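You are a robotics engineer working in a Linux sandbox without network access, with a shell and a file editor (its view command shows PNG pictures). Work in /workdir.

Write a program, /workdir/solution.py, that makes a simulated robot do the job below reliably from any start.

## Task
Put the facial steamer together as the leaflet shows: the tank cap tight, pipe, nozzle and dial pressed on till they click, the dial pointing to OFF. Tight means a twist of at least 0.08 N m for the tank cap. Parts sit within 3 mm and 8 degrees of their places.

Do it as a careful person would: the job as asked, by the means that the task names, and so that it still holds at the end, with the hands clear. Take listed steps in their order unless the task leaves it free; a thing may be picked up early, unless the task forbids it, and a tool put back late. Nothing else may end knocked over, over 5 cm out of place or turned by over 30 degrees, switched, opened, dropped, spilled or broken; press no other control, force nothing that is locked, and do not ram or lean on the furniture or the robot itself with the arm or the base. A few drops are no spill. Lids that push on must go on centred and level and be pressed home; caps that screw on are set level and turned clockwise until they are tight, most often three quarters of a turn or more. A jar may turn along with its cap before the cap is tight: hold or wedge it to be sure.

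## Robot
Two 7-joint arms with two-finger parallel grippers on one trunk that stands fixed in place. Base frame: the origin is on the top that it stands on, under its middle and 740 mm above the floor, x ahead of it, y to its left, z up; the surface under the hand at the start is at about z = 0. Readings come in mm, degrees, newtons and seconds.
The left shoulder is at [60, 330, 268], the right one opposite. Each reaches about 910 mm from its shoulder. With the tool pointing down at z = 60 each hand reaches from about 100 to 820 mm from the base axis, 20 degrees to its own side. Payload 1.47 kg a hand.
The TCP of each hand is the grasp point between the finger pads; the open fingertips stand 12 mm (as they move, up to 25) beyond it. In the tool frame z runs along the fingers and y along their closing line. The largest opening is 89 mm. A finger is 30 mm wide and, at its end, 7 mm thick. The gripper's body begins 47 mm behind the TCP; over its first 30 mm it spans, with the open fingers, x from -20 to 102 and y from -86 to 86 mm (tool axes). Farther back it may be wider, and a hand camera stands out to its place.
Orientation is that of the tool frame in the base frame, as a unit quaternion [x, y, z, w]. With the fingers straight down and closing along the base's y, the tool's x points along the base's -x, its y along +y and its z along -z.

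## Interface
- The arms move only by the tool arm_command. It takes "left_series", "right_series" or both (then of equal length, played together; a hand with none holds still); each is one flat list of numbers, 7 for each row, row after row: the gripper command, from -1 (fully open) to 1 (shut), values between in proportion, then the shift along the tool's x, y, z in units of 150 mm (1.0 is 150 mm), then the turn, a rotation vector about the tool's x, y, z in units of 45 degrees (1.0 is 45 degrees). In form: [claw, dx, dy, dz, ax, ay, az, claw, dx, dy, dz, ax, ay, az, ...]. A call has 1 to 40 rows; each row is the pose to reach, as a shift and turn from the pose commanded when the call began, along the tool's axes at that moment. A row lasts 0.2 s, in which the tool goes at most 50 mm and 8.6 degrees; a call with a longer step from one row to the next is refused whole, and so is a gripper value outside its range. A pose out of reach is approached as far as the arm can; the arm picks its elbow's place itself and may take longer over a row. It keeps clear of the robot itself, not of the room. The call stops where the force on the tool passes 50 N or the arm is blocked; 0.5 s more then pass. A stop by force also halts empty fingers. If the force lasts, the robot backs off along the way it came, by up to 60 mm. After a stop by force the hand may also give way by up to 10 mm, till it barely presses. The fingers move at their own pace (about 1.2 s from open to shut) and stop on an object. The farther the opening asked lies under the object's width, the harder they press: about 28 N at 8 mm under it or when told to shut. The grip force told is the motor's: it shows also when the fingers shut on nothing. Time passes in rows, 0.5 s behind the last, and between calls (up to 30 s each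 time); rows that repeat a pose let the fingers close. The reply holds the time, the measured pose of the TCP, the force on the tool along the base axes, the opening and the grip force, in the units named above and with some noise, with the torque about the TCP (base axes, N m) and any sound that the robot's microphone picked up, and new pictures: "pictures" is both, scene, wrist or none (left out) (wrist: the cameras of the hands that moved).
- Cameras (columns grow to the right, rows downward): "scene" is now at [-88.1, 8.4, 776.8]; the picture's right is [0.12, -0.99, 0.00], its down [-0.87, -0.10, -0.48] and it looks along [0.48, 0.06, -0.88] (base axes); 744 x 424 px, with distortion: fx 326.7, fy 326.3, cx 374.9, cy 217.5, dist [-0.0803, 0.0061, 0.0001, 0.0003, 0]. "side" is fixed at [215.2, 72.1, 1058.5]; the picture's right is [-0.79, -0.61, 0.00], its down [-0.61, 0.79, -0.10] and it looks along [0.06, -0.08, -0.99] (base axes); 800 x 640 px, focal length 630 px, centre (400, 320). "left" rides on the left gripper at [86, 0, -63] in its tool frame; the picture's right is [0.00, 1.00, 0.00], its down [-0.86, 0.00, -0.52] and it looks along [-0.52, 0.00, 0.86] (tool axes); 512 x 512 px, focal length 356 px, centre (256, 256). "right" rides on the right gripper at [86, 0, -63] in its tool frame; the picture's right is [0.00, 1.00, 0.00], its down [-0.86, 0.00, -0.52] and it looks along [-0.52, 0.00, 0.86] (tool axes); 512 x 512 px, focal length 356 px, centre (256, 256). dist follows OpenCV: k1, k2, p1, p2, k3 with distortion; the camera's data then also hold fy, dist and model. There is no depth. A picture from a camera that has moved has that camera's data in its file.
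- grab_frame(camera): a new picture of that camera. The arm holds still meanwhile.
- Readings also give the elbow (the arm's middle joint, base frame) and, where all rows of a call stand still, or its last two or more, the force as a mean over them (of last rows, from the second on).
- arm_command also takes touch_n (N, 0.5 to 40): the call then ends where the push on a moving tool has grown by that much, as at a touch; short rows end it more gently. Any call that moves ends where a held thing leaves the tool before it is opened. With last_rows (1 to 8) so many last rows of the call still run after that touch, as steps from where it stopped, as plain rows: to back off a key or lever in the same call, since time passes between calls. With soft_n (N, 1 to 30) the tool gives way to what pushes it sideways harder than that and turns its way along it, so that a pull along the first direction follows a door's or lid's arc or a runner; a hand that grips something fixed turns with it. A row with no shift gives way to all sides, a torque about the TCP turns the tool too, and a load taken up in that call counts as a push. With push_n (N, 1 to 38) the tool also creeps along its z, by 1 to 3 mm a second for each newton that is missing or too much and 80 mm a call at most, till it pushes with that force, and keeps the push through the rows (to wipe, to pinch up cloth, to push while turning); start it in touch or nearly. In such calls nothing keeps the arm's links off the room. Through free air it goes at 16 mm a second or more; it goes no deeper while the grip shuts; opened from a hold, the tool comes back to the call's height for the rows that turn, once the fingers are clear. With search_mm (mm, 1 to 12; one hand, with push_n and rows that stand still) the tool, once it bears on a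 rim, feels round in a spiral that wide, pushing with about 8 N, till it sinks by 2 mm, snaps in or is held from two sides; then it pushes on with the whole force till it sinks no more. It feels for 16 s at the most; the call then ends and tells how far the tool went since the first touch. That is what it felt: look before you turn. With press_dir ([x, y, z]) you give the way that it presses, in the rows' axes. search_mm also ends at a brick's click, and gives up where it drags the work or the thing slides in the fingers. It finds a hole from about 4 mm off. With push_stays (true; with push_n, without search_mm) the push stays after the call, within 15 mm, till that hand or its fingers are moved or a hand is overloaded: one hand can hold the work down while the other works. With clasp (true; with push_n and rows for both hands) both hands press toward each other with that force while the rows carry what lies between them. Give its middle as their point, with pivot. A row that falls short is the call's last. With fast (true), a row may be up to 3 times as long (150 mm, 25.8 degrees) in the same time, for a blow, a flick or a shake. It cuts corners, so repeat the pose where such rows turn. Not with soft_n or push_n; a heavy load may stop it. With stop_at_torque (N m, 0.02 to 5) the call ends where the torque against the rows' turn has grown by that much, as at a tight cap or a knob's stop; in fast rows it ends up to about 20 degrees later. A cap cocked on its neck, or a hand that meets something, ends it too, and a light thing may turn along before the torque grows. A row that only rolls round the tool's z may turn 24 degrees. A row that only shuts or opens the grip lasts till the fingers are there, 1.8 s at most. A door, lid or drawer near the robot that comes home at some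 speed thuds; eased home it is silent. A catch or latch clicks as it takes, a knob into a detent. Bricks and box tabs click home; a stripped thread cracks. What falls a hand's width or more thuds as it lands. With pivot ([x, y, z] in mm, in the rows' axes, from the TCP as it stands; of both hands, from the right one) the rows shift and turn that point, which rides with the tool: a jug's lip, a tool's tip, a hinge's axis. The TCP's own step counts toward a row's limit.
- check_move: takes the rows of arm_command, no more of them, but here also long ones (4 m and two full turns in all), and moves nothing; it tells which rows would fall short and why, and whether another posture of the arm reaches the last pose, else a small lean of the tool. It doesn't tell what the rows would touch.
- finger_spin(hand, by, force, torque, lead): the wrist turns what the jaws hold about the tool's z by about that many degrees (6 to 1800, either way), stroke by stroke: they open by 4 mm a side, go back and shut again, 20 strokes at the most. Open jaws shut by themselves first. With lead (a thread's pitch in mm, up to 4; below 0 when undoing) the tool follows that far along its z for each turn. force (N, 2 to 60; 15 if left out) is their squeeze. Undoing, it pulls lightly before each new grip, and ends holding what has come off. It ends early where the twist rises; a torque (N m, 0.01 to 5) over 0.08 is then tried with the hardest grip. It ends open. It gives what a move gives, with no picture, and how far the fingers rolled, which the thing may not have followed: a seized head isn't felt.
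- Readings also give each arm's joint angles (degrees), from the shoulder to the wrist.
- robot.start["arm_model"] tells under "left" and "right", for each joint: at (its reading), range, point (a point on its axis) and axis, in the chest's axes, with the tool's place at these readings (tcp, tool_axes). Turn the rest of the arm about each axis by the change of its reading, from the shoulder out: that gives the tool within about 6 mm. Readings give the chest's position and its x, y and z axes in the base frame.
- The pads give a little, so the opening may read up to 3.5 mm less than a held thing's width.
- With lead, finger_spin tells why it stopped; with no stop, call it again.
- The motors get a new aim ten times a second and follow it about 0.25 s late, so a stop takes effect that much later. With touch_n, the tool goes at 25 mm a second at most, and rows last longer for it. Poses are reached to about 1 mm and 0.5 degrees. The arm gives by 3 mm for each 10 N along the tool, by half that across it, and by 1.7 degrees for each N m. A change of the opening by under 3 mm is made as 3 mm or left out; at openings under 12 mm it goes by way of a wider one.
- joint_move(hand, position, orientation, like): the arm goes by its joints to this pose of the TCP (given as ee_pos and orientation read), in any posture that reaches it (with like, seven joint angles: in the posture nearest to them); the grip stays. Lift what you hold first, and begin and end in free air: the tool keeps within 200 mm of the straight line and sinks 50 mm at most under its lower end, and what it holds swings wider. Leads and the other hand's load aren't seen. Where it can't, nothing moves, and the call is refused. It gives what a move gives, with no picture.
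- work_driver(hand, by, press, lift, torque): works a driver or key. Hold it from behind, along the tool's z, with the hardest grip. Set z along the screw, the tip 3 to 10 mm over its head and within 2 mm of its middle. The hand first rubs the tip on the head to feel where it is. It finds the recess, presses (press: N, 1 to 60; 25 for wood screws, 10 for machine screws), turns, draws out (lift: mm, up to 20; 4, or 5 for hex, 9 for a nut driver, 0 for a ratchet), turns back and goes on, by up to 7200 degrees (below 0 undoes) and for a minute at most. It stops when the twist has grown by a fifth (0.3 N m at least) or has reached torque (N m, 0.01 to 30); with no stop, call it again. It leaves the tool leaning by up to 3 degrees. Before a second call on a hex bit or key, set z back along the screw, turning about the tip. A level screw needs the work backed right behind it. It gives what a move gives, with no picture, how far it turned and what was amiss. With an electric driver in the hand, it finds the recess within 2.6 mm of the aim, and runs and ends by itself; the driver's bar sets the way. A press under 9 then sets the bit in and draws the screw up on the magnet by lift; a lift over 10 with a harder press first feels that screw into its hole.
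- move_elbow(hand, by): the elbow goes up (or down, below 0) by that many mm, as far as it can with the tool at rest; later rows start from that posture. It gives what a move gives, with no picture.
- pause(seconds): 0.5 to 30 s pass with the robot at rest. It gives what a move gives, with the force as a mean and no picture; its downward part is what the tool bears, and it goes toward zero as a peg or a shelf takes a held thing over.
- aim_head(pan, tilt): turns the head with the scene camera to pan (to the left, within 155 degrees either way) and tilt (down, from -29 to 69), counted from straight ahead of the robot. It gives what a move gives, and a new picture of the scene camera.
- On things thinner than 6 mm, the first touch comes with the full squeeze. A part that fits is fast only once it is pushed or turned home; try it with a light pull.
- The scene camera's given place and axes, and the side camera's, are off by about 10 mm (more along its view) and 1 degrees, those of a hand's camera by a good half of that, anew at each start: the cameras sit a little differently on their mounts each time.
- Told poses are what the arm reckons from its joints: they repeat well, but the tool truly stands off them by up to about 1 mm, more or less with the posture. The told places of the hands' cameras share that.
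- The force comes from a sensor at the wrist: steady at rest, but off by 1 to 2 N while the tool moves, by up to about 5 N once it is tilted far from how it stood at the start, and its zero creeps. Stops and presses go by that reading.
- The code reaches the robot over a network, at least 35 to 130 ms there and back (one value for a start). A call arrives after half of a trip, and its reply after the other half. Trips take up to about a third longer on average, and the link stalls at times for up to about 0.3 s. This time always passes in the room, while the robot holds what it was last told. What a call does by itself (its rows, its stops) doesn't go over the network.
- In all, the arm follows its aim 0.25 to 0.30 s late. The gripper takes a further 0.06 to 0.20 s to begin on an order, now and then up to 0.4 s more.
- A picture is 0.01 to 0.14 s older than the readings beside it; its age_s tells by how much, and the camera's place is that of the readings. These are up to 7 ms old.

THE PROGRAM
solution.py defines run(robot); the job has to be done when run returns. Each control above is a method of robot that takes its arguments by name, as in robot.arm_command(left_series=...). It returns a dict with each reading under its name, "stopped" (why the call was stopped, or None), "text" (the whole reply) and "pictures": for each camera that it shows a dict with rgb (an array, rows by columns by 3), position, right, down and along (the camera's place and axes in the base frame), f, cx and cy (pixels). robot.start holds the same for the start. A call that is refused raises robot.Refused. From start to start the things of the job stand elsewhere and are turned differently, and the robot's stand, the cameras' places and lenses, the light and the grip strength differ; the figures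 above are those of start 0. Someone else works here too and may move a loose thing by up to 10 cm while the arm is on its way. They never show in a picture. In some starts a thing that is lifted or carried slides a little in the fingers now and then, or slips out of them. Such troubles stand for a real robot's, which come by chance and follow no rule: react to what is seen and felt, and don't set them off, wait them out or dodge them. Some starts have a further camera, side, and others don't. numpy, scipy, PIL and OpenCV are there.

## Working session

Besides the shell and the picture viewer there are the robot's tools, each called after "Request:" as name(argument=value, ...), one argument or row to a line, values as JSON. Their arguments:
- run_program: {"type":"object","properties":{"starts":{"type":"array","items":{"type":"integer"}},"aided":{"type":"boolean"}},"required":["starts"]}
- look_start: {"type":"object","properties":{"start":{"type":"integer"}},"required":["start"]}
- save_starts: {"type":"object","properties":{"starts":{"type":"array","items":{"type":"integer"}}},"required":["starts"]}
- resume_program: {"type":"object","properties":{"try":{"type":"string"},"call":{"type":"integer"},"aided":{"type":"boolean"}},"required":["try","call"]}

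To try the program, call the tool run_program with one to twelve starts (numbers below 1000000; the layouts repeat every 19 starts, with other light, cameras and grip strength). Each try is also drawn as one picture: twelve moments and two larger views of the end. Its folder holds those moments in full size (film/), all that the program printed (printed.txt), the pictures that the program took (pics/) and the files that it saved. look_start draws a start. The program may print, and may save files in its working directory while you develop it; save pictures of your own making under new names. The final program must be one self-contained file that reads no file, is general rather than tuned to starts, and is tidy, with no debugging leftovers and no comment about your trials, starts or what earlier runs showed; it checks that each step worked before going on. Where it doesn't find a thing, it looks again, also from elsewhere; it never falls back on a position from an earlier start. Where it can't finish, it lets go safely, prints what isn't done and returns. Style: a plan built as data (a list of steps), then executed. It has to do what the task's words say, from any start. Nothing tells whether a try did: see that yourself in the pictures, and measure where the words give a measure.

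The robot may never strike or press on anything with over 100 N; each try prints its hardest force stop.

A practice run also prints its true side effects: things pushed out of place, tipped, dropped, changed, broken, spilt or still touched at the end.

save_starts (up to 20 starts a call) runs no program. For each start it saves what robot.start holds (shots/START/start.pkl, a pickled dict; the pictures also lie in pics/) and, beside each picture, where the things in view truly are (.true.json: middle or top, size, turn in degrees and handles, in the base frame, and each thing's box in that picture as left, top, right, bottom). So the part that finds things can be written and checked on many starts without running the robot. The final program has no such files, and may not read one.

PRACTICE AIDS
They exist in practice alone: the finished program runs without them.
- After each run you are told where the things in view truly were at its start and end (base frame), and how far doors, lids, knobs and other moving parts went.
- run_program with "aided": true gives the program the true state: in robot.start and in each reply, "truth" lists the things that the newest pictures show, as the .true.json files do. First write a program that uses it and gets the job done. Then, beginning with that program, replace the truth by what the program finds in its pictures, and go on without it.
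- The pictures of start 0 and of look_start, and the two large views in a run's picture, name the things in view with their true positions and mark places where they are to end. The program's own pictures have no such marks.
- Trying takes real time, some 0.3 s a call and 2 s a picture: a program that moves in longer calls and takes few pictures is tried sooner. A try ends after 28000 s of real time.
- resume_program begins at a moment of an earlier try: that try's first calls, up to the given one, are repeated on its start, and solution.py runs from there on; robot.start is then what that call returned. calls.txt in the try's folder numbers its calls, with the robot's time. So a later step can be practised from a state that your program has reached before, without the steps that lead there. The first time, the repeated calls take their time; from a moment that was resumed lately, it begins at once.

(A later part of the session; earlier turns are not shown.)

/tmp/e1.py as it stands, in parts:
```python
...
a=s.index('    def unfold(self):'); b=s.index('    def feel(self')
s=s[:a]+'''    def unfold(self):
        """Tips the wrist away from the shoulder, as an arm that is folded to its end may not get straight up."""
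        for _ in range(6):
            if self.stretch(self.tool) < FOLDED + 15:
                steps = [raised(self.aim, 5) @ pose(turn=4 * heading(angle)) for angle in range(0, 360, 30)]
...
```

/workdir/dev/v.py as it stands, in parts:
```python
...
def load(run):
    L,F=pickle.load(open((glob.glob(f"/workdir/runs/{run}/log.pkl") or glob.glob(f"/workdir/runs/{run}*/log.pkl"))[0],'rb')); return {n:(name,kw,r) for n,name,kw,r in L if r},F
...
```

View /workdir/runs/068_start304/film.png

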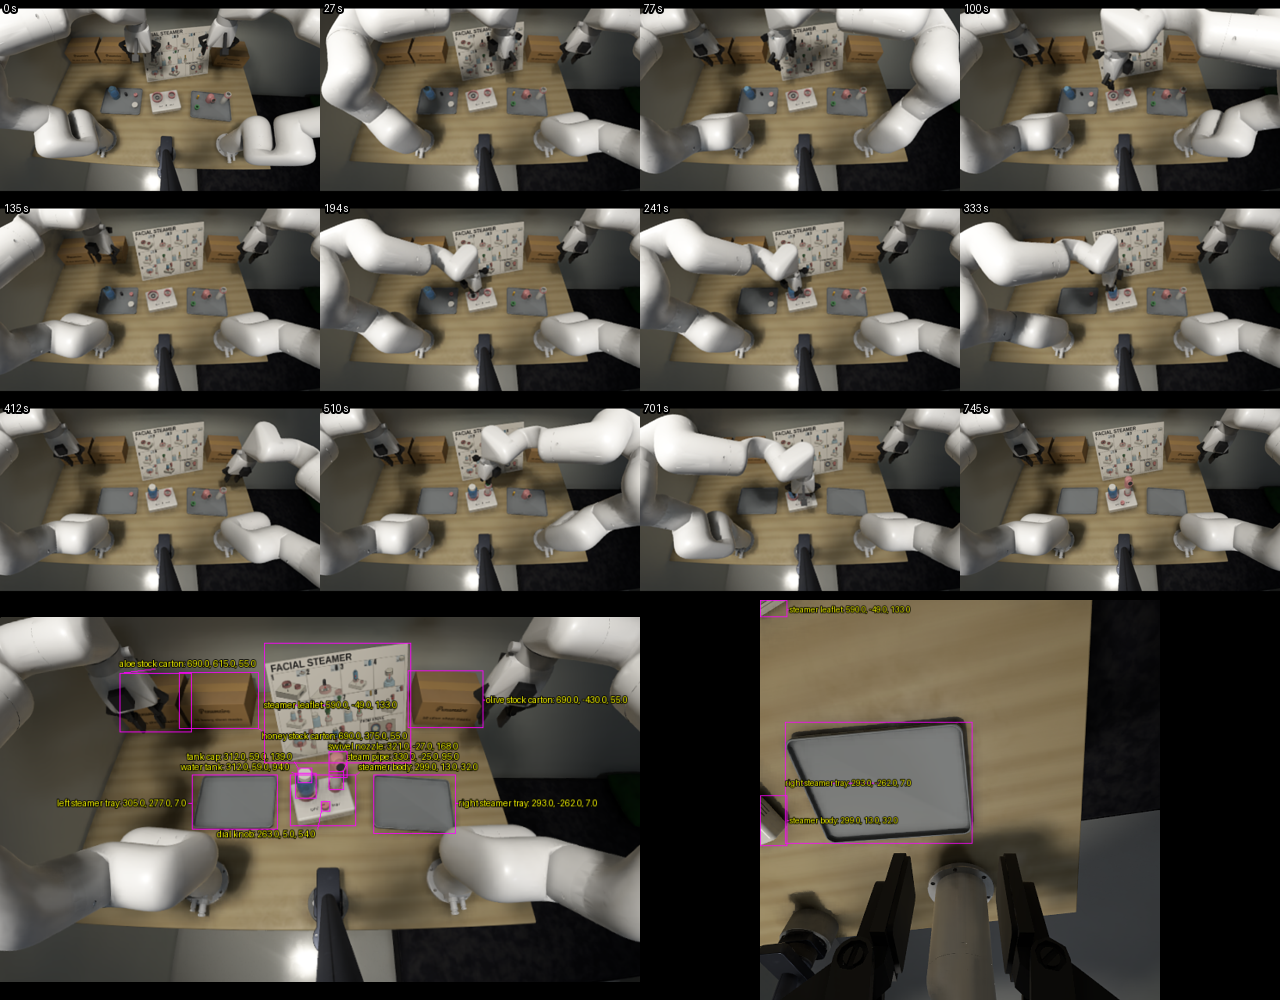

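Request:
run_program(
  starts=[312,313,314,315,316,317,318,319,320,321,322,323],
)

```text
start 312: the program ran to its end; ended at 859 s after 477 calls; force stops 0; side effects: none; picture: runs/069_start312/film.png
truly, at the start (base frame, mm): steamer body middle [260.0, 65.0, 32.0], turned -100.0 degrees; charcoal filter middle [300.0, 308.0, 19.0], turned -90.0 degrees; water tank middle [290.0, 373.0, 53.0], turned -90.0 degrees; aroma basket middle [221.0, -182.0, 18.0], turned -79.0 degrees; aroma wick middle [291.0, -173.0, 23.0], turned -79.0 degrees; tank cap middle [230.0, 243.0, 13.0], turned -90.0 degrees; steam pipe middle [316.0, -326.0, 54.0], turned -79.0 degrees; swivel nozzle middle [292.0, -248.0, 41.0], turned -59.0 degrees; dial knob middle [300.0, 248.0, 13.0], turned -150.0 degrees; steamer leaflet middle [547.0, 69.0, 133.0], turned -85.0 degrees; right steamer tray middle [267.0, -260.0, 7.0], turned -79.0 degrees; left steamer tray middle [260.0, 328.0, 7.0], turned -90.0 degrees; olive stock carton middle [640.0, -380.0, 55.0], turned -92.0 degrees; honey stock carton middle [640.0, 425.0, 55.0], turned -91.0 degrees
truly, at the end (base frame, mm): steamer body middle [260.0, 65.0, 32.0], turned -100.0 degrees; charcoal filter middle [290.0, 102.0, 60.0], turned -86.0 degrees; water tank middle [289.0, 102.0, 94.0], turned -79.0 degrees; aroma basket middle [274.0, 18.0, 141.0], turned -59.0 degrees; aroma wick middle [274.0, 19.0, 149.0], turned -59.0 degrees; tank cap middle [289.0, 102.0, 139.0], turned 146.0 degrees; steam pipe middle [274.0, 18.0, 95.0], turned -13.0 degrees; swivel nozzle middle [265.0, 20.0, 168.0], turned -100.0 degrees; dial knob middle [224.0, 72.0, 54.0], turned -101.0 degrees; right steamer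 tray middle [267.0, -260.0, 7.0], turned -79.0 degrees; left steamer tray middle [260.0, 328.0, 7.0], turned -90.0 degrees; olive stock carton middle [640.0, -380.0, 55.0], turned -92.0 degrees; honey stock carton middle [640.0, 425.0, 55.0], turned -91.0 degrees; aloe stock carton middle [640.0, 665.0, 55.0], turned -88.0 degrees
Trying to screw the cap tight: the body does not stay where it is.
The steamer is put together.

start 313: the program ran to its end; ended at 730 s after 436 calls; force stops 0; side effects: none; picture: runs/069_start313/film.png
truly, at the start (base frame, mm): steamer body middle [207.0, -193.0, 32.0], turned -73.0 degrees; charcoal filter middle [245.0, 57.0, 19.0], turned -90.0 degrees; water tank middle [235.0, 122.0, 53.0], turned -90.0 degrees; aroma basket middle [178.0, -437.0, 18.0], turned -93.0 degrees; aroma wick middle [248.0, -446.0, 23.0], turned -93.0 degrees; tank cap middle [175.0, -8.0, 13.0], turned -90.0 degrees; steam pipe middle [235.0, -600.0, 54.0], turned -93.0 degrees; swivel nozzle middle [231.0, -518.0, 41.0], turned -73.0 degrees; dial knob middle [245.0, -3.0, 13.0], turned -150.0 degrees; honey stock carton middle [590.0, 175.0, 55.0], turned -91.0 degrees; steamer leaflet middle [481.0, -267.0, 133.0], turned -100.0 degrees; left steamer tray middle [205.0, 77.0, 7.0], turned -90.0 degrees; right steamer tray middle [204.0, -524.0, 7.0], turned -93.0 degrees
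truly, at the end (base frame, mm): steamer body middle [244.0, -174.0, 32.0], turned -96.0 degrees; charcoal filter middle [270.0, -134.0, 60.0], turned 174.0 degrees; water tank middle [270.0, -135.0, 94.0], turned -77.0 degrees; aroma basket middle [262.0, -220.0, 141.0], turned -20.0 degrees; aroma wick middle [263.0, -220.0, 149.0], turned -9.0 degrees; tank cap middle [270.0, -135.0, 139.0], turned 43.0 degrees; steam pipe middle [262.0, -220.0, 95.0], turned -10.0 degrees; swivel nozzle middle [253.0, -219.0, 168.0], turned -96.0 degrees; dial knob middle [207.0, -171.0, 54.0], turned -95.0 degrees; right steamer tray middle [204.0, -524.0, 7.0], turned -93.0 degrees; aloe stock carton middle [590.0, 415.0, 55.0], turned -88.0 degrees; honey stock carton middle [590.0, 175.0, 55.0], turned -91.0 degrees; olive stock carton middle [590.0, -630.0, 55.0], turned -92.0 degrees; steamer leaflet middle [481.0, -267.0, 133.0], turned -100.0 degrees; left steamer tray middle [205.0, 77.0, 7.0], turned -90.0 degrees
The steamer is put together.

start 314: the program ran to its end; ended at 832 s after 480 calls; force stops 0; side effects: none; picture: runs/069_start314/film.png
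truly, at the start (base frame, mm): steamer body middle [214.0, -240.0, 32.0], turned -90.0 degrees; charcoal filter middle [245.0, 7.0, 19.0], turned -90.0 degrees; water tank middle [235.0, 72.0, 53.0], turned -90.0 degrees; aroma basket middle [174.0, -459.0, 18.0], turned -85.0 degrees; aroma wick middle [244.0, -458.0, 23.0], turned -85.0 degrees; tank cap middle [175.0, -58.0, 13.0], turned -90.0 degrees; steam pipe middle [252.0, -613.0, 54.0], turned -85.0 degrees; swivel nozzle middle [237.0, -532.0, 41.0], turned -65.0 degrees; dial knob middle [245.0, -53.0, 13.0], turned -150.0 degrees; honey stock carton middle [590.0, 125.0, 55.0], turned -91.0 degrees; right steamer tray middle [211.0, -541.0, 7.0], turned -85.0 degrees; steamer leaflet middle [490.0, -323.0, 133.0], turned -99.0 degrees; left steamer tray middle [205.0, 27.0, 7.0], turned -90.0 degrees
truly, at the end (base frame, mm): steamer body middle [236.0, -208.0, 32.0], turned -110.0 degrees; charcoal filter middle [271.0, -176.0, 60.0], turned 175.0 degrees; water tank middle [270.0, -176.0, 94.0], turned -31.0 degrees; aroma basket middle [241.0, -257.0, 141.0], turned -18.0 degrees; aroma wick middle [241.0, -256.0, 149.0], turned -18.0 degrees; tank cap middle [270.0, -176.0, 139.0], turned 55.0 degrees; steam pipe middle [241.0, -256.0, 95.0], turned 0.0 degrees; swivel nozzle middle [232.0, -254.0, 169.0], turned -106.0 degrees; dial knob middle [201.0, -195.0, 54.0], turned -114.0 degrees; right steamer tray middle [211.0, -541.0, 7.0], turned -85.0 degrees; aloe stock carton middle [590.0, 365.0, 55.0], turned -88.0 degrees; honey stock carton middle [590.0, 125.0, 55.0], turned -91.0 degrees; steamer leaflet middle [490.0, -323.0, 133.0], turned -99.0 degrees; olive stock carton middle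 [590.0, -680.0, 55.0], turned -92.0 degrees
The steamer is put together.

start 315: the program ran to its end; ended at 730 s after 449 calls; force stops 0; side effects: none; picture: runs/069_start315/film.png
truly, at the start (base frame, mm): steamer body middle [205.0, -244.0, 32.0], turned -78.0 degrees; charcoal filter middle [245.0, 7.0, 19.0], turned -90.0 degrees; water tank middle [235.0, 72.0, 53.0], turned -90.0 degrees; aroma basket middle [163.0, -437.0, 18.0], turned -89.0 degrees; aroma wick middle [233.0, -441.0, 23.0], turned -89.0 degrees; tank cap middle [175.0, -58.0, 13.0], turned -90.0 degrees; steam pipe middle [231.0, -596.0, 54.0], turned -89.0 degrees; swivel nozzle middle [221.0, -514.0, 41.0], turned -69.0 degrees; dial knob middle [245.0, -53.0, 13.0], turned -150.0 degrees; steamer leaflet middle [470.0, -279.0, 133.0], turned -101.0 degrees; right steamer tray middle [195.0, -522.0, 7.0], turned -89.0 degrees; left steamer tray middle [205.0, 27.0, 7.0], turned -90.0 degrees; honey stock carton middle [590.0, 125.0, 55.0], turned -91.0 degrees
truly, at the end (base frame, mm): steamer body middle [227.0, -210.0, 32.0], turned -98.0 degrees; charcoal filter middle [255.0, -172.0, 60.0], turned 172.0 degrees; water tank middle [254.0, -172.0, 94.0], turned -10.0 degrees; aroma basket middle [243.0, -257.0, 141.0], turned -16.0 degrees; aroma wick middle [243.0, -257.0, 149.0], turned -7.0 degrees; tank cap middle [254.0, -172.0, 139.0], turned 86.0 degrees; steam pipe middle [243.0, -257.0, 95.0], turned -7.0 degrees; swivel nozzle middle [234.0, -256.0, 168.0], turned -97.0 degrees; dial knob middle [190.0, -205.0, 54.0], turned -98.0 degrees; right steamer tray middle [195.0, -522.0, 7.0], turned -89.0 degrees; aloe stock carton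 middle [590.0, 365.0, 55.0], turned -88.0 degrees; honey stock carton middle [590.0, 125.0, 55.0], turned -91.0 degrees; olive stock carton middle [590.0, -680.0, 55.0], turned -92.0 degrees
The steamer is put together.

start 316: the program ran to its end; ended at 723 s after 439 calls; force stops 0; side effects: none; picture: runs/069_start316/film.png
truly, at the start (base frame, mm): steamer body middle [193.0, -178.0, 32.0], turned -83.0 degrees; charcoal filter middle [245.0, 57.0, 19.0], turned -90.0 degrees; water tank middle [235.0, 122.0, 53.0], turned -90.0 degrees; aroma basket middle [174.0, -409.0, 18.0], turned -90.0 degrees; aroma wick middle [244.0, -414.0, 23.0], turned -90.0 degrees; tank cap middle [175.0, -8.0, 13.0], turned -90.0 degrees; steam pipe middle [237.0, -569.0, 54.0], turned -90.0 degrees; swivel nozzle middle [230.0, -487.0, 41.0], turned -70.0 degrees; dial knob middle [245.0, -3.0, 13.0], turned -150.0 degrees; steamer leaflet middle [481.0, -194.0, 133.0], turned -96.0 degrees; left steamer tray middle [205.0, 77.0, 7.0], turned -90.0 degrees; honey stock carton middle [590.0, 175.0, 55.0], turned -91.0 degrees; right steamer tray middle [203.0, -494.0, 7.0], turned -90.0 degrees
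truly, at the end (base frame, mm): steamer body middle [230.0, -199.0, 32.0], turned -106.0 degrees; charcoal filter middle [263.0, -165.0, 60.0], turned 178.0 degrees; water tank middle [263.0, -166.0, 94.0], turned -40.0 degrees; aroma basket middle [239.0, -248.0, 141.0], turned -30.0 degrees; aroma wick middle [240.0, -248.0, 149.0], turned -17.0 degrees; tank cap middle [263.0, -166.0, 139.0], turned 66.0 degrees; steam pipe middle [239.0, -248.0, 95.0], turned 0.0 degrees; swivel nozzle middle [230.0, -245.0, 168.0], turned -106.0 degrees; dial knob middle [195.0, -189.0, 54.0], turned -106.0 degrees; right steamer tray middle [203.0, -494.0, 7.0], turned -90.0 degrees; aloe stock carton middle [590.0, 415.0, 55.0], turned -88.0 degrees; honey stock carton middle [590.0, 175.0, 55.0], turned -91.0 degrees; olive stock carton middle [590.0, -630.0, 55.0], turned -92.0 degrees; left steamer tray middle [205.0, 77.0, 7.0], turned -90.0 degrees
The steamer is put together.

start 317: the program ran to its end; ended at 1615 s after 954 calls; force stops 0; side effects: none; picture: runs/069_start317/film.png
truly, at the start (base frame, mm): steamer body middle [193.0, -203.0, 32.0], turned -88.0 degrees; charcoal filter middle [248.0, 57.0, 19.0], turned -91.0 degrees; water tank middle [238.0, 122.0, 53.0], turned -91.0 degrees; aroma basket middle [165.0, -441.0, 18.0], turned -81.0 degrees; aroma wick middle [235.0, -435.0, 23.0], turned -81.0 degrees; tank cap middle [177.0, -7.0, 13.0], turned -91.0 degrees; steam pipe middle [254.0, -589.0, 54.0], turned -81.0 degrees; swivel nozzle middle [233.0, -510.0, 41.0], turned -61.0 degrees; dial knob middle [247.0, -3.0, 13.0], turned -151.0 degrees; steamer leaflet middle [508.0, -239.0, 133.0], turned -86.0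 degrees; left steamer tray middle [208.0, 77.0, 7.0], turned -91.0 degrees; right steamer tray middle [208.0, -521.0, 7.0], turned -81.0 degrees; honey stock carton middle [590.0, 175.0, 55.0], turned -91.0 degrees
truly, at the end (base frame, mm): steamer body middle [195.0, -164.0, 32.0], turned -85.0 degrees; charcoal filter middle [213.0, -120.0, 60.0], turned -176.0 degrees; water tank middle [212.0, -121.0, 94.0], turned -66.0 degrees; aroma basket middle [216.0, -209.0, 153.0], turned -33.0 degrees; aroma wick middle [235.0, -435.0, 23.0], turned -81.0 degrees; tank cap middle [212.0, -121.0, 139.0], turned 54.0 degrees; steam pipe middle [221.0, -206.0, 95.0], turned 15.0 degrees; swivel nozzle middle [233.0, -510.0, 41.0], turned -61.0 degrees; dial knob middle [247.0, -3.0, 13.0], turned -151.0 degrees; right steamer tray middle [208.0, -521.0, 7.0], turned -81.0 degrees; aloe stock carton middle [590.0, 415.0, 55.0], turned -88.0 degrees; honey stock carton middle [590.0, 175.0, 55.0], turned -91.0 degrees; olive stock carton middle [590.0, -630.0, 55.0], turned -92.0 degrees; left steamer tray middle [208.0, 77.0, 7.0], turned -91.0 degrees; steamer leaflet middle [508.0, -239.0, 133.0], turned -86.0 degrees
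Trying to put the basket in the pipe: the basket does not go home.
Trying to put the basket in the pipe: the basket is not to be seen.
Trying to put the basket in the pipe: the basket is not to be seen.
Trying to put the basket in the pipe: the basket is not to be seen.
Trying to put the basket in the pipe: the basket is not to be seen.
Not done: put the basket in the pipe; put the wick in the basket; click the nozzle onto the pipe; click the dial on; see that the dial points to OFF; take the hands away.

start 318: the program ran to its end; ended at 758 s after 436 calls; force stops 0; side effects: none; picture: runs/069_start318/film.png
truly, at the start (base frame, mm): steamer body middle [308.0, 23.0, 32.0], turned -78.0 degrees; charcoal filter middle [345.0, 257.0, 19.0], turned -90.0 degrees; water tank middle [335.0, 322.0, 53.0], turned -90.0 degrees; aroma basket middle [273.0, -208.0, 18.0], turned -80.0 degrees; aroma wick middle [343.0, -200.0, 23.0], turned -80.0 degrees; tank cap middle [275.0, 192.0, 13.0], turned -90.0 degrees; steam pipe middle [366.0, -354.0, 54.0], turned -80.0 degrees; swivel nozzle middle [343.0, -274.0, 41.0], turned -60.0 degrees; dial knob middle [345.0, 197.0, 13.0], turned -150.0 degrees; steamer leaflet middle [564.0, -81.0, 133.0], turned -91.0 degrees; right steamer tray middle [318.0, -286.0, 7.0], turned -80.0 degrees; left steamer tray middle [305.0, 277.0, 7.0], turned -90.0 degrees; olive stock carton middle [690.0, -430.0, 55.0], turned -92.0 degrees
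truly, at the end (base frame, mm): steamer body middle [308.0, 23.0, 32.0], turned -78.0 degrees; charcoal filter middle [321.0, 69.0, 60.0], turned -94.0 degrees; water tank middle [322.0, 68.0, 94.0], turned -101.0 degrees; aroma basket middle [339.0, -15.0, 141.0], turned -64.0 degrees; aroma wick middle [339.0, -15.0, 149.0], turned -82.0 degrees; tank cap middle [322.0, 68.0, 139.0], turned -56.0 degrees; steam pipe middle [339.0, -15.0, 95.0], turned -34.0 degrees; swivel nozzle middle [330.0, -17.0, 168.0], turned -78.0 degrees; dial knob middle [272.0, 16.0, 54.0], turned -78.0 degrees; right steamer tray middle [318.0, -286.0, 7.0], turned -80.0 degrees; left steamer tray middle [305.0, 277.0, 7.0], turned -90.0 degrees; olive stock carton middle [690.0, -430.0, 55.0], turned -92.0 degrees; honey stock carton middle [690.0, 375.0, 55.0], turned -91.0 degrees; steamer leaflet middle [564.0, -81.0, 133.0], turned -91.0 degrees; aloe stock carton middle [690.0, 615.0, 55.0], turned -88.0 degrees
Trying to click the dial on: the dial is 8 degrees off.
The steamer is put together.

start 319: the program ran to its end; ended at 739 s after 418 calls; force stops 0; side effects: none; picture: runs/069_start319/film.png
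truly, at the start (base frame, mm): steamer body middle [238.0, 81.0, 32.0], turned -88.0 degrees; charcoal filter middle [295.0, 307.0, 19.0], turned -90.0 degrees; water tank middle [285.0, 372.0, 53.0], turned -90.0 degrees; aroma basket middle [221.0, -177.0, 18.0], turned -84.0 degrees; aroma wick middle [291.0, -175.0, 23.0], turned -84.0 degrees; tank cap middle [225.0, 242.0, 13.0], turned -90.0 degrees; steam pipe middle [302.0, -330.0, 54.0], turned -84.0 degrees; swivel nozzle middle [285.0, -249.0, 41.0], turned -64.0 degrees; dial knob middle [295.0, 247.0, 13.0], turned -150.0 degrees; steamer leaflet middle [558.0, 21.0, 133.0], turned -105.0 degrees; left steamer tray middle [255.0, 327.0, 7.0], turned -90.0 degrees; right steamer tray middle [259.0, -259.0, 7.0], turned -84.0 degrees; honey stock carton middle [640.0, 425.0, 55.0], turned -91.0 degrees
truly, at the end (base frame, mm): steamer body middle [238.0, 81.0, 32.0], turned -88.0 degrees; charcoal filter middle [259.0, 124.0, 60.0], turned -88.0 degrees; water tank middle [259.0, 123.0, 94.0], turned -66.0 degrees; aroma basket middle [262.0, 38.0, 141.0], turned -67.0 degrees; aroma wick middle [262.0, 39.0, 149.0], turned -67.0 degrees; tank cap middle [259.0, 123.0, 139.0], turned -21.0 degrees; steam pipe middle [262.0, 38.0, 95.0], turned -22.0 degrees; swivel nozzle middle [253.0, 38.0, 168.0], turned -88.0 degrees; dial knob middle [201.0, 80.0, 54.0], turned -87.0 degrees; right steamer tray middle [259.0, -259.0, 7.0], turned -84.0 degrees; left steamer tray middle [255.0, 327.0, 7.0], turned -90.0 degrees; olive stock carton middle [640.0, -380.0, 55.0], turned -92.0 degrees; honey stock carton middle [640.0, 425.0, 55.0], turned -91.0 degrees; aloe stock carton middle [640.0, 665.0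, 55.0], turned -88.0 degrees
The steamer is put together.

start 320: the program ran to its end; ended at 885 s after 474 calls; force stops 0; side effects: none; picture: runs/069_start320/film.png
truly, at the start (base frame, mm): steamer body middle [265.0, 82.0, 32.0], turned -92.0 degrees; charcoal filter middle [295.0, 307.0, 19.0], turned -90.0 degrees; water tank middle [285.0, 372.0, 53.0], turned -90.0 degrees; aroma basket middle [222.0, -188.0, 18.0], turned -82.0 degrees; aroma wick middle [292.0, -183.0, 23.0], turned -82.0 degrees; tank cap middle [225.0, 242.0, 13.0], turned -90.0 degrees; steam pipe middle [308.0, -338.0, 54.0], turned -82.0 degrees; swivel nozzle middle [289.0, -257.0, 41.0], turned -62.0 degrees; dial knob middle [295.0, 247.0, 13.0], turned -150.0 degrees; steamer leaflet middle [531.0, -4.0, 133.0], turned -77.0 degrees; right steamer tray middle [263.0, -268.0, 7.0], turned -82.0 degrees; left steamer tray middle [255.0, 327.0, 7.0], turned -90.0 degrees
truly, at the end (base frame, mm): steamer body middle [265.0, 82.0, 32.0], turned -92.0 degrees; charcoal filter middle [289.0, 123.0, 60.0], turned -78.0 degrees; water tank middle [288.0, 122.0, 94.0], turned -99.0 degrees; aroma basket middle [285.0, 37.0, 141.0], turned -69.0 degrees; aroma wick middle [286.0, 37.0, 149.0], turned -69.0 degrees; tank cap middle [288.0, 122.0, 139.0], turned 40.0 degrees; steam pipe middle [285.0, 37.0, 95.0], turned -24.0 degrees; swivel nozzle middle [276.0, 37.0, 168.0], turned -92.0 degrees; dial knob middle [228.0, 83.0, 54.0], turned -93.0 degrees; right steamer tray middle [263.0, -268.0, 7.0], turned -82.0 degrees; left steamer tray middle [255.0, 327.0, 7.0], turned -90.0 degrees; olive stock carton middle [640.0, -380.0, 55.0],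 turned -92.0 degrees; honey stock carton middle [640.0, 425.0, 55.0], turned -91.0 degrees; aloe stock carton middle [640.0, 665.0, 55.0], turned -88.0 degrees; steamer leaflet middle [531.0, -4.0, 133.0], turned -77.0 degrees
The steamer is put together.

start 321: the program ran to its end; ended at 752 s after 417 calls; force stops 0; side effects: none; picture: runs/069_start321/film.png
truly, at the start (base frame, mm): steamer body middle [266.0, 65.0, 32.0], turned -86.0 degrees; charcoal filter middle [295.0, 307.0, 19.0], turned -90.0 degrees; water tank middle [285.0, 372.0, 53.0], turned -90.0 degrees; aroma basket middle [220.0, -168.0, 18.0], turned -92.0 degrees; aroma wick middle [290.0, -175.0, 23.0], turned -92.0 degrees; tank cap middle [225.0, 242.0, 13.0], turned -90.0 degrees; steam pipe middle [279.0, -330.0, 54.0], turned -92.0 degrees; swivel nozzle middle [274.0, -248.0, 41.0], turned -72.0 degrees; dial knob middle [295.0, 247.0, 13.0], turned -150.0 degrees; steamer leaflet middle [531.0, 67.0, 133.0], turned -76.0 degrees; left steamer tray middle [255.0, 327.0, 7.0], turned -90.0 degrees; right steamer tray middle [247.0, -254.0, 7.0], turned -92.0 degrees; honey stock carton middle [640.0, 425.0, 55.0], turned -91.0 degrees
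truly, at the end (base frame, mm): steamer body middle [266.0, 65.0, 32.0], turned -86.0 degrees; charcoal filter middle [285.0, 108.0, 60.0], turned -71.0 degrees; water tank middle [285.0, 109.0, 94.0], turned -65.0 degrees; aroma basket middle [291.0, 23.0, 141.0], turned -72.0 degrees; aroma wick middle [291.0, 23.0, 149.0], turned -58.0 degrees; tank cap middle [285.0, 109.0, 139.0], turned 160.0 degrees; steam pipe middle [291.0, 23.0, 95.0], turned -29.0 degrees; swivel nozzle middle [282.0, 22.0, 168.0], turned -86.0 degrees; dial knob middle [229.0, 63.0, 54.0], turned -86.0 degrees; right steamer tray middle [247.0, -254.0, 7.0], turned -92.0 degrees; left steamer tray middle [255.0, 327.0, 7.0], turned -90.0 degrees; olive stock carton middle [640.0, -380.0, 55.0], turned -92.0 degrees; honey stock carton middle [640.0, 425.0, 55.0], turned -91.0 degrees; aloe stock carton middle [640.0, 665.0, 55.0], turned -88.0 degrees
The steamer is put together.

start 322: the program ran to its end; ended at 751 s after 469 calls; force stops 0; side effects: none; picture: runs/069_start322/film.png
truly, at the start (base frame, mm): steamer body middle [205.0, -201.0, 32.0], turned -81.0 degrees; charcoal filter middle [245.0, 57.0, 19.0], turned -90.0 degrees; water tank middle [235.0, 122.0, 53.0], turned -90.0 degrees; aroma basket middle [175.0, -443.0, 18.0], turned -71.0 degrees; aroma wick middle [243.0, -425.0, 23.0], turned -71.0 degrees; tank cap middle [175.0, -8.0, 13.0], turned -90.0 degrees; steam pipe middle [289.0, -573.0, 54.0], turned -71.0 degrees; swivel nozzle middle [254.0, -498.0, 41.0], turned -51.0 degrees; dial knob middle [245.0, -3.0, 13.0], turned -150.0 degrees; right steamer tray middle [231.0, -513.0, 7.0], turned -71.0 degrees; left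 steamer tray middle [205.0, 77.0, 7.0], turned -90.0 degrees; steamer leaflet middle [497.0, -242.0, 133.0], turned -89.0 degrees
truly, at the end (base frame, mm): steamer body middle [208.0, -204.0, 32.0], turned -102.0 degrees; charcoal filter middle [238.0, -167.0, 60.0], turned -177.0 degrees; water tank middle [238.0, -167.0, 94.0], turned -50.0 degrees; aroma basket middle [220.0, -252.0, 141.0], turned 8.0 degrees; aroma wick middle [219.0, -252.0, 149.0], turned -8.0 degrees; tank cap middle [238.0, -167.0, 139.0], turned 55.0 degrees; steam pipe middle [220.0, -251.0, 95.0], turned 7.0 degrees; swivel nozzle middle [212.0, -250.0, 168.0], turned -102.0 degrees; dial knob middle [172.0, -196.0, 54.0], turned -102.0 degrees; right steamer tray middle [231.0, -513.0, 7.0], turned -71.0 degrees; aloe stock carton middle [590.0, 415.0, 55.0], turned -88.0 degrees; honey stock carton middle [590.0, 175.0, 55.0], turned -91.0 degrees; left steamer tray middle [205.0, 77.0, 7.0], turned -90.0 degrees; olive stock carton middle [590.0, -630.0, 55.0], turned -92.0 degrees
The steamer is put together.

start 323: the program ran to its end; ended at 749 s after 418 calls; force stops 0; side effects: none; picture: runs/069_start323/film.png
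truly, at the start (base frame, mm): steamer body middle [299.0, 13.0, 32.0], turned -78.0 degrees; charcoal filter middle [345.0, 257.0, 19.0], turned -90.0 degrees; water tank middle [335.0, 322.0, 53.0], turned -90.0 degrees; aroma basket middle [271.0, -174.0, 18.0], turned -95.0 degrees; aroma wick middle [340.0, -186.0, 23.0], turned -95.0 degrees; tank cap middle [275.0, 192.0, 13.0], turned -90.0 degrees; steam pipe middle [321.0, -340.0, 54.0], turned -95.0 degrees; swivel nozzle middle [320.0, -257.0, 41.0], turned -75.0 degrees; dial knob middle [345.0, 197.0, 13.0], turned -150.0 degrees; steamer leaflet middle [590.0, -49.0, 133.0], turned -77.0 degrees; left steamer tray middle [305.0, 277.0, 7.0], turned -90.0 degrees; right steamer tray middle [293.0, -262.0, 7.0], turned -95.0 degrees; honey stock carton middle [690.0, 375.0, 55.0], turned -91.0 degrees
truly, at the end (base frame, mm): steamer body middle [299.0, 13.0, 32.0], turned -78.0 degrees; charcoal filter middle [312.0, 59.0, 60.0], turned -92.0 degrees; water tank middle [312.0, 59.0, 94.0], turned -40.0 degrees; aroma basket middle [330.0, -25.0, 141.0], turned -82.0 degrees; aroma wick middle [331.0, -25.0, 149.0], turned -82.0 degrees; tank cap middle [312.0, 59.0, 139.0], turned -10.0 degrees; steam pipe middle [330.0, -25.0, 95.0], turned -52.0 degrees; swivel nozzle middle [321.0, -27.0, 168.0], turned -78.0 degrees; dial knob middle [263.0, 5.0, 54.0], turned -78.0 degrees; right steamer tray middle [293.0, -262.0, 7.0], turned -95.0 degrees; left steamer tray middle [305.0, 277.0, 7.0], turned -90.0 degrees; olive stock carton middle [690.0, -430.0, 55.0], turned -92.0 degrees; honey stock carton middle [690.0, 375.0, 55.0], turned -91.0 degrees; steamer leaflet middle [590.0, -49.0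, 133.0], turned -77.0 degrees; aloe stock carton middle [690.0, 615.0, 55.0], turned -88.0 degrees
The steamer is put together.
```

```bash
cd /workdir; ls runs/069_start317/pics | grep png | tr '\n' ' ' | cut -c1-1500; echo; ls runs/069_start317/pics | grep -c png; cat runs/069_start317/pics/$(ls runs/069_start317/pics | grep json | sed -n 60p); grep -n "pause" runs/069_start317/calls.txt | head
```

```text
000_left.png 000_right.png 000_scene.png 000_side.png 001_scene.png 012_right.png 017_right.png 024_right.png 029_right.png 032_right.png 039_right.png 045_right.png 049_right.png 055_right.png 058_right.png 064_right.png 069_right.png 074_right.png 077_right.png 1002_right.png 1007_right.png 1011_right.png 1014_right.png 139_right.png 147_right.png 152_right.png 154_right.png 163_right.png 166_right.png 174_right.png 187_right.png 190_right.png 198_right.png 200_right.png 209_right.png 222_right.png 225_right.png 234_right.png 236_right.png 246_right.png 259_right.png 271_right.png 284_right.png 306_right.png 321_right.png 323_right.png 331_right.png 334_right.png 341_right.png 358_right.png 361_right.png 371_right.png 373_right.png 380_right.png 399_right.png 403_right.png 406_right.png 410_right.png 414_right.png 418_right.png 423_right.png 426_right.png 430_right.png 434_right.png 437_right.png 442_right.png 445_right.png 451_right.png 459_right.png 465_right.png 470_right.png 477_right.png 483_right.png 489_right.png 493_right.png 497_right.png 501_right.png 505_right.png 508_right.png 511_right.png 515_right.png 519_right.png 523_right.png 530_right.png 535_right.png 541_right.png 546_right.png 551_right.png 555_right.png 560_right.png 566_right.png 572_right.png 576_right.png 580_right.png 584_right.png 590_right.png 594_right.png 599_right.png 602_right.png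 606_right.png 610_right.png 614_right.png 618_right.png 622_right.png 625_right.png 628_right.png 632_right.png 

197
{"position": [184.2, -139.1, 294.5], "right": [0.8846, 0.4663, -0.002], "down": [0.4001, -0.757, 0.5167], "along": [0.2394, -0.458, -0.8562], "f": 355.7, "cx": 256.0, "cy": 256.0, "age_s": 0.037}5:5 18.9 s pause
351:351 548.4 s pause
543:543 890.7 s pause
677:677 1128.3 s pause
799:799 1341.1 s pause
952:952 1608.6 s pause
```

```bash
cd /workdir && python - <<'EOF'
import cv2,numpy as np,json
ims=[]
for n in (358,361,371,373,380,399,403,406):
    im=cv2.imread(f'runs/069_start317/pics/{n}_right.png'); j=json.load(open(f'runs/069_start317/pics/{n}_right.json'))
    R=np.c_[j['right'],j['down'],j['along']]; P=np.array([221,-206,148.]) if n>361 else np.array([165,-441,20.])
    q=(P-j['position'])@R; u=q[:2]/q[2]*j['f']+256; half=max(45/q[2]*j['f'],30); S=160/half
    M=np.array([[-S,0,160+S*u[0]],[0,-S,160+S*u[1]]])
    c=cv2.warpAffine(np.clip(255*(im/255.)**.7,0,255).astype(np.uint8),M,(320,320),flags=cv2.INTER_CUBIC)
    cv2.putText(c,str(n),(3,14),0,.5,(0,255,255),1); ims.append(c)
cv2.imwrite('dev/a.png',np.vstack([np.hstack(ims[:4]),np.hstack(ims[4:])]))
EOF
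sed -n 325,356p runs/069_start317/calls.txt | tr '\n' ';'
```

```text
325 501.2 s arm_command;326 502.6 s move_elbow;327 505.6 s arm_command;328 506.8 s move_elbow;329 507.6 s arm_command;330 510.3 s arm_command;331 511.1 s arm_command;332 513.5 s arm_command;333 516.6 s arm_command;334 518.6 s arm_command;335 520.6 s arm_command;336 522.5 s arm_command;337 523.5 s arm_command;338 524.2 s arm_command;339 525.9 s check_move;340 527.7 s arm_command;341 528.7 s arm_command;342 529.9 s arm_command;343 531.8 s arm_command;344 533.8 s arm_command;345 535.8 s arm_command;346 537.8 s arm_command;347 539.8 s arm_command;348 541.8 s arm_command;349 543.8 s arm_command;350 544.8 s arm_command;351 548.4 s pause;352 549.1 s check_move;353 549.2 s check_move;354 550.2 s arm_command;355 551.2 s arm_command;356 552.0 s arm_command;
```

View /workdir/dev/a.png

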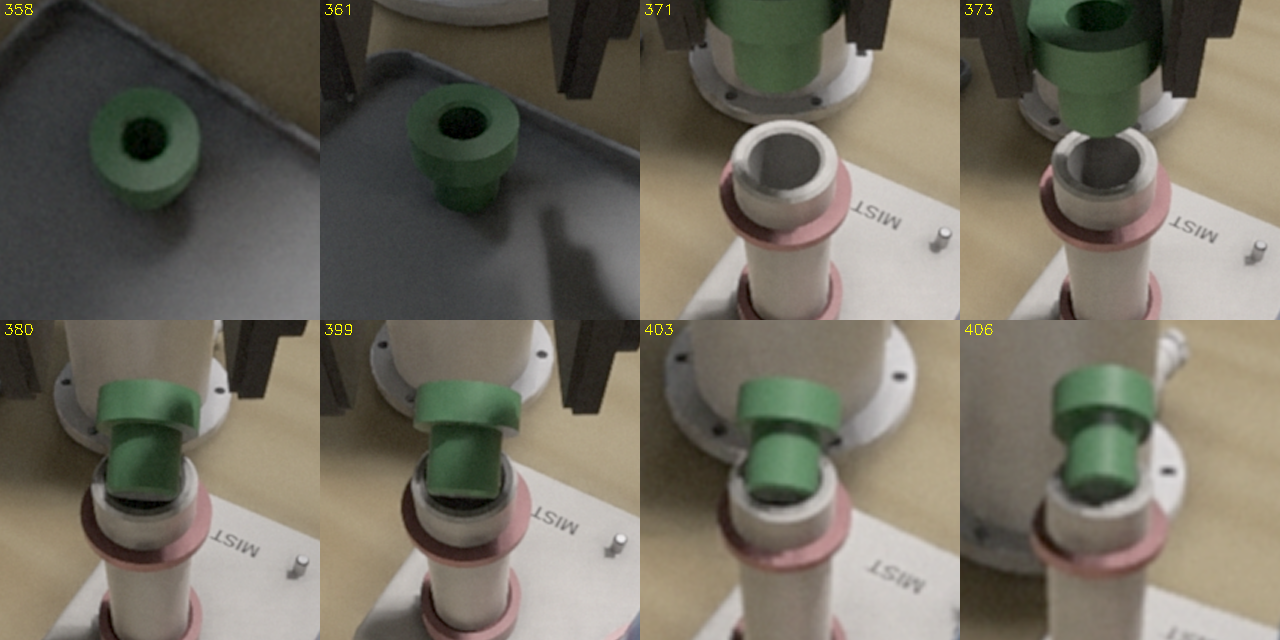

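```bash
cd /workdir && md5sum solution.py solution_v10.py && wc -l solution.py src/* && cat runs/069_start317/printed.txt | head -50
```

```text
1d4d94249c3d42b26dcf56f284070a03  solution.py
1d4d94249c3d42b26dcf56f284070a03  solution_v10.py
  2214 solution.py
   279 src/a_geom.py
   224 src/b_things.py
   326 src/c_vision.py
   281 src/d_hand.py
   193 src/e_bench.py
   286 src/f_find.py
   289 src/g_take.py
   254 src/h_mount.py
    82 src/i_plan.py
  4428 total
Trying to put the basket in the pipe: the basket does not go home.
Trying to put the basket in the pipe: the basket is not to be seen.
Trying to put the basket in the pipe: the basket is not to be seen.
Trying to put the basket in the pipe: the basket is not to be seen.
Trying to put the basket in the pipe: the basket is not to be seen.
Not done: put the basket in the pipe; put the wick in the basket; click the nozzle onto the pipe; click the dial on; see that the dial points to OFF; take the hands away.
```

```bash
cd /workdir && cat src/h_mount*
```

```text
# ----------------------------------------------------------------------------
# Setting a part on and pressing it home
# ----------------------------------------------------------------------------

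HOVER = 14.0
FEEL_RADII = 0.58 * np.sqrt(np.arange(18))  # of the points of a spiral round the place where a seat was seen
PRESSES = (6, 13, 20, 26, 32, 38)
AIM_TOLERANCE = 8.0


def see_seat(bench, view, part):
    """The pose of a part's seat, moved to where the parts that it goes on are seen."""
    seat = SEATS[part]
    if seat.onto:
        found = refine([view], bench.assembly(seat.onto), bench.body, bench.scene(), (1, 1, 0, 0, 0, 0), 3)
        if best([found], SURE, 0.3) and gap(found.pose, bench.body) < 3:
            return found.pose @ seat.pose()
    return bench.body @ seat.pose()


def checked_view(hand):
    """A view from a hand, in which its load still has its bearing."""
    view = hand.look()
    if not see_held(hand, view):
        raise Trouble(f"the {hand.load.part.name} has shifted in the fingers")
    return view


def bring(bench, part):
    """Carries the held part to a little over its seat, in line with it."""
    hand, seat = bench.hand, SEATS[part]
    hover = max(seat.mouth, bench.top(seat.onto)) - seat.foot + HOVER
    for _ in range(4):
        goal = seat_approach(bench, part).cheapest(seated(bench, part, inverse(hand.load.pose)))
        if goal is None:
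            raise Trouble(f"the hand cannot set the {part.name} on its seat")
        spin = inverse(bench.body @ seat.pose()) @ goal @ hand.load.pose
        bench.fly(goal)
        if see_body(bench, checked_view(hand)):
            hand.lower(raised(bench.body @ seat.pose() @ spin @ inverse(hand.load.pose), hover))
            view = checked_view(hand)
            if see_body(bench, view):
                hand.move(raised(see_seat(bench, view, part) @ spin @ inverse(hand.load.pose), hover - 5), within=1)
                return
    raise Trouble("the body does not stay where it is")


def straighten(bench, part):
    """Turns a part that is held in its seat until it is upright and points the right way."""
    hand, where = bench.hand, bench.hand.carried()
    turn = turn_of(spun(bearing((bench.body if SEATS[part].aimed else where)[:, 0])) @ inverse(where))
    shares = np.linspace(0, 1, 4 + int(np.linalg.norm(turn) / 6))[1:]
    hand.play([nudged(where, np.r_[0, 0, 0, share * turn]) @ inverse(hand.load.pose) for share in shares], touch_n=15)


def foot_height(hand):
    return hand.carried()[2, 3]


def insert(bench, part):
    """Lowers the held part into its seat; where it meets the rim, it is lifted and tried a little to the side."""
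    hand, seat, start = bench.hand, SEATS[part], bench.hand.aim
    for k, radius in enumerate(FEEL_RADII):
        if radius:
            hand.move(shifted(start, heading(137.5 * k) * radius + UP * (hand.tool[2, 3] + 3 - start[2, 3])))
        hand.feel(foot_height(hand) - seat.foot + 2, force=3)
        line = hand.tool
        hand.push(6, line)
        if foot_height(hand) < seat.mouth - 0.5:
            hand.push(seat.push, line)
        if foot_height(hand) < seat.mouth - 1.2:
            return
    raise Trouble(f"the {part.name} does not enter its seat")


def leave(bench, part):
    """Lets go of a part on its seat, and lifts the fingers over its top."""
    hand, seat = bench.hand, SEATS[part]
    bench.mounted[part] = seat.pose(max(foot_height(hand), seat.foot))
    hand.let_go()
    hand.move(raised(hand.tool, part.height - part.grip + 18))


def set_on(bench, part):
    """Takes a part and leaves it on its seat, unless it stands there already."""
    if part not in bench.mounted:
        take(bench, part)
        (straighten if bench.in_seat(part, bench.hand.carried()) else bring)(bench, part)
        insert(bench, part)
        if part is CAP:
            turn_stroke(bench)
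        leave(bench, part)


def see_aim(bench, part):
    """The pose in which a mounted part is seen; None if no view shows it."""
    for wrist in (bench.hand.wrist_angle(bench.hand.tool), 0, 90, -90):
        top = apply(bench.body @ bench.mounted[part], UP * part.height)
        view = bench.overlook(top, min(top[2] + 80, LOOKOUT), wrist)
        if view and see_body(bench, view):
            guesses = [bench.body @ bench.mounted[part] @ turn for turn in turns(ORIGIN, part.period, 3, 24)]
            slack = (*SEATED_SLACK, 15 if part.period else 0)
            found = best([refine([view], part.model, guess, bench.scene(), slack) for guess in guesses], SURE, 0.6)
            where = found and (read_mark(view, found.pose) if part is DIAL else found.pose)
            if where is not None:
                return where
    return None


def check_aim(bench, part):
    """Looks whether a mounted part stands straight and points the right way; if not, and not yet fast, it is loose."""
    fast = part in bench.home or bench.hand.clicked
    where = see_aim(bench, part)
    if where is None:
        if fast:
            return
        del bench.mounted[part]
        raise Trouble(f"the {part.name} is not to be seen on its seat")
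    off = angle_between(where, bench.body)
    if off > (AIM_TOLERANCE if fast else 0.7 * AIM_TOLERANCE):
        if not fast:
            del bench.mounted[part]
            bench.loose[part] = where
        raise Trouble(f"the {part.name} is {off:.0f} degrees off")


def strain(hand, tool):
    """The cost of pressing at this pose: a folded arm may be blocked, and one with a straight wrist may jolt."""
    return max(160 - hand.stretch(tool), 0) / 20 + max(33 - hand.kink(tool), 0) / 2


def press_home(bench, part):
    """Feels with the fingertips how high a mounted part stands, and presses it down until it is home."""
    hand, seat = bench.hand, SEATS[part]
    see_body(bench, hand.look())
    tools = [bench.body @ raised(bench.mounted[part], 2) @ pressing(part, yaw, lean)
             for yaw in range(0, 360, 15) for lean in LEANS]
    line = Approach(bench, hand_skin(part.hollow), hand.wrist_angle(hand.tool)).cheapest(
        [(angle_between(tool, hand.tool) / 40 + strain(hand, tool), tool) for tool in tools])
    if line is None:
        raise Trouble(f"the hand cannot press on the {part.name}")
    level = line[2, 3] - 2 - (bench.mounted[part][2, 3] - seat.foot)
    hand.opening = part.hollow
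    if gap(line, hand.tool) > 25 or angle_between(line, hand.tool) > 12:
        bench.fly(line)
    hand.set_opening(part.hollow)
    hand.lower(raised(line, 8), within=1)
    if not hand.feel(hand.aim[2, 3] - level + 4):
        del bench.mounted[part]
        raise Trouble(f"the {part.name} is not on its seat")
    for force in PRESSES:
        before = hand.tool[2, 3]
        hand.push(force, line)
        proud, sank = hand.tool[2, 3] - level, before - hand.tool[2, 3]
        if proud < 1.5 and (hand.clicked if seat.clicks else sank < 0.6 or force == PRESSES[-1]):
            bench.mounted[part] = seat.pose()
            bench.home.add(part)
            hand.move(raised(line, 16))
            return
    bench.mounted[part] = seat.pose(seat.foot + max(proud, 0))
    if part is not CAP and not hand.clicked:
        bench.loose[part] = bench.body @ bench.mounted.pop(part)
    raise Trouble(f"the {part.name} does not go home")


# ----------------------------------------------------------------------------
# The tank's cap
# ----------------------------------------------------------------------------

PITCH = 3.0
SCREW_PUSH = 8.0
WEDGE_MOMENT = 0.6  # N m; tips the tank against its well so that it cannot turn along
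TIGHT = 0.16        # N m; twice what is asked, as the wrist's reading is noisy


def twist_clockwise(hand, angle, step=20.0):
    count = math.ceil(angle / step)
    poses = [hand.aim @ spun(angle * (k + 1) / count) for k in range(count)]
    hand.play(poses + poses[-1:] * 2, push_n=SCREW_PUSH)


def turn_stroke(bench):
    """Turns the held cap as far as the wrist goes; tells whether it went down its thread all the way."""
    hand = bench.hand
    angle, before = max(hand.wrist_angle(hand.tool) + STROKE, 20), hand.tool[2, 3]
    while angle > 40 and not (bench.leeway(hand.aim @ spun(angle)) > 0
                              and hand.reaches([hand.aim @ spun(angle * k / 6) for k in range(1, 7)])):
        angle -= 20
    twist_clockwise(hand, angle)
    return before - hand.tool[2, 3] > 0.6 * PITCH * angle / 360


def regrip_cap(bench, wrist):
    """Takes the mounted cap anew, with the wrist turned back; returns the force and torque read before it pushes."""
    hand = bench.hand
    see_body(bench, hand.look())
    cap = bench.body @ bench.mounted[CAP]
    approach = Approach(bench, hand_skin(CAP.width + FINGER_ROOM), wrist, (CAP, TANK))
    goal = approach.cheapest([(0, cap @ gripping(CAP, yaw, 0)) for yaw in CAP.yaws])
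    if goal is None:
        raise Trouble("the hand cannot take the cap")
    hand.opening = CAP.width + FINGER_ROOM
    if gap(goal, hand.tool) > 25:
        bench.fly(goal)
    hand.lower(goal, within=1)
    hand.set_opening(CAP.width - SQUEEZE)
    if abs(hand.width - CAP.width) > 3:
        hand.let_go()
        del bench.mounted[CAP]
        raise Trouble("the cap is not on the tank")
    hand.load = Load(CAP, inverse(hand.tool) @ cap, hand.width, ORIGIN)
    zero = hand.force, hand.torque
    hand.push(SCREW_PUSH)
    return zero


def screw_down(bench, _):
    """Turns the cap, stroke by stroke, until it sinks no more."""
    for _ in range(6):
        regrip_cap(bench, STROKE)
        sank = turn_stroke(bench)
        leave(bench, CAP)
        if not sank:
            return


def tighten(bench, _):
    """Wedges the tank in its well by tipping it, and turns the cap until the twist is enough."""
    hand = bench.hand
    force, torque = regrip_cap(bench, 90)
    foot = apply(bench.body, SEATS[TANK].pose()[:3, 3])
    axis = heading(bearing(bench.body[:3, 3] - foot) + 90)

    def wedged(angle):
        return pose(foot, axis * angle) @ pose(-foot) @ hand.aim

    def moment():
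        return -(hand.torque - torque + np.cross(hand.tool[:3, 3] - foot, hand.force - force) / 1000) @ axis

    tip = 0
    while tip < 10 and moment() < WEDGE_MOMENT:
        hand.play([wedged(1)] * 4, push_n=SCREW_PUSH)
        tip += 1
    twist = turned = 0
    while twist < TIGHT and turned < 170:
        angle = 9 if twist < 0.09 else 4
        twist_clockwise(hand, angle, 5)
        twist, turned = -(hand.torque - torque) @ hand.tool[:3, 2], turned + angle
    hand.play([wedged(-tip * (k + 1) / 4) for k in range(4)])
    leave(bench, CAP)
    if twist < TIGHT:
        raise Trouble("the cap is not yet tight")
```

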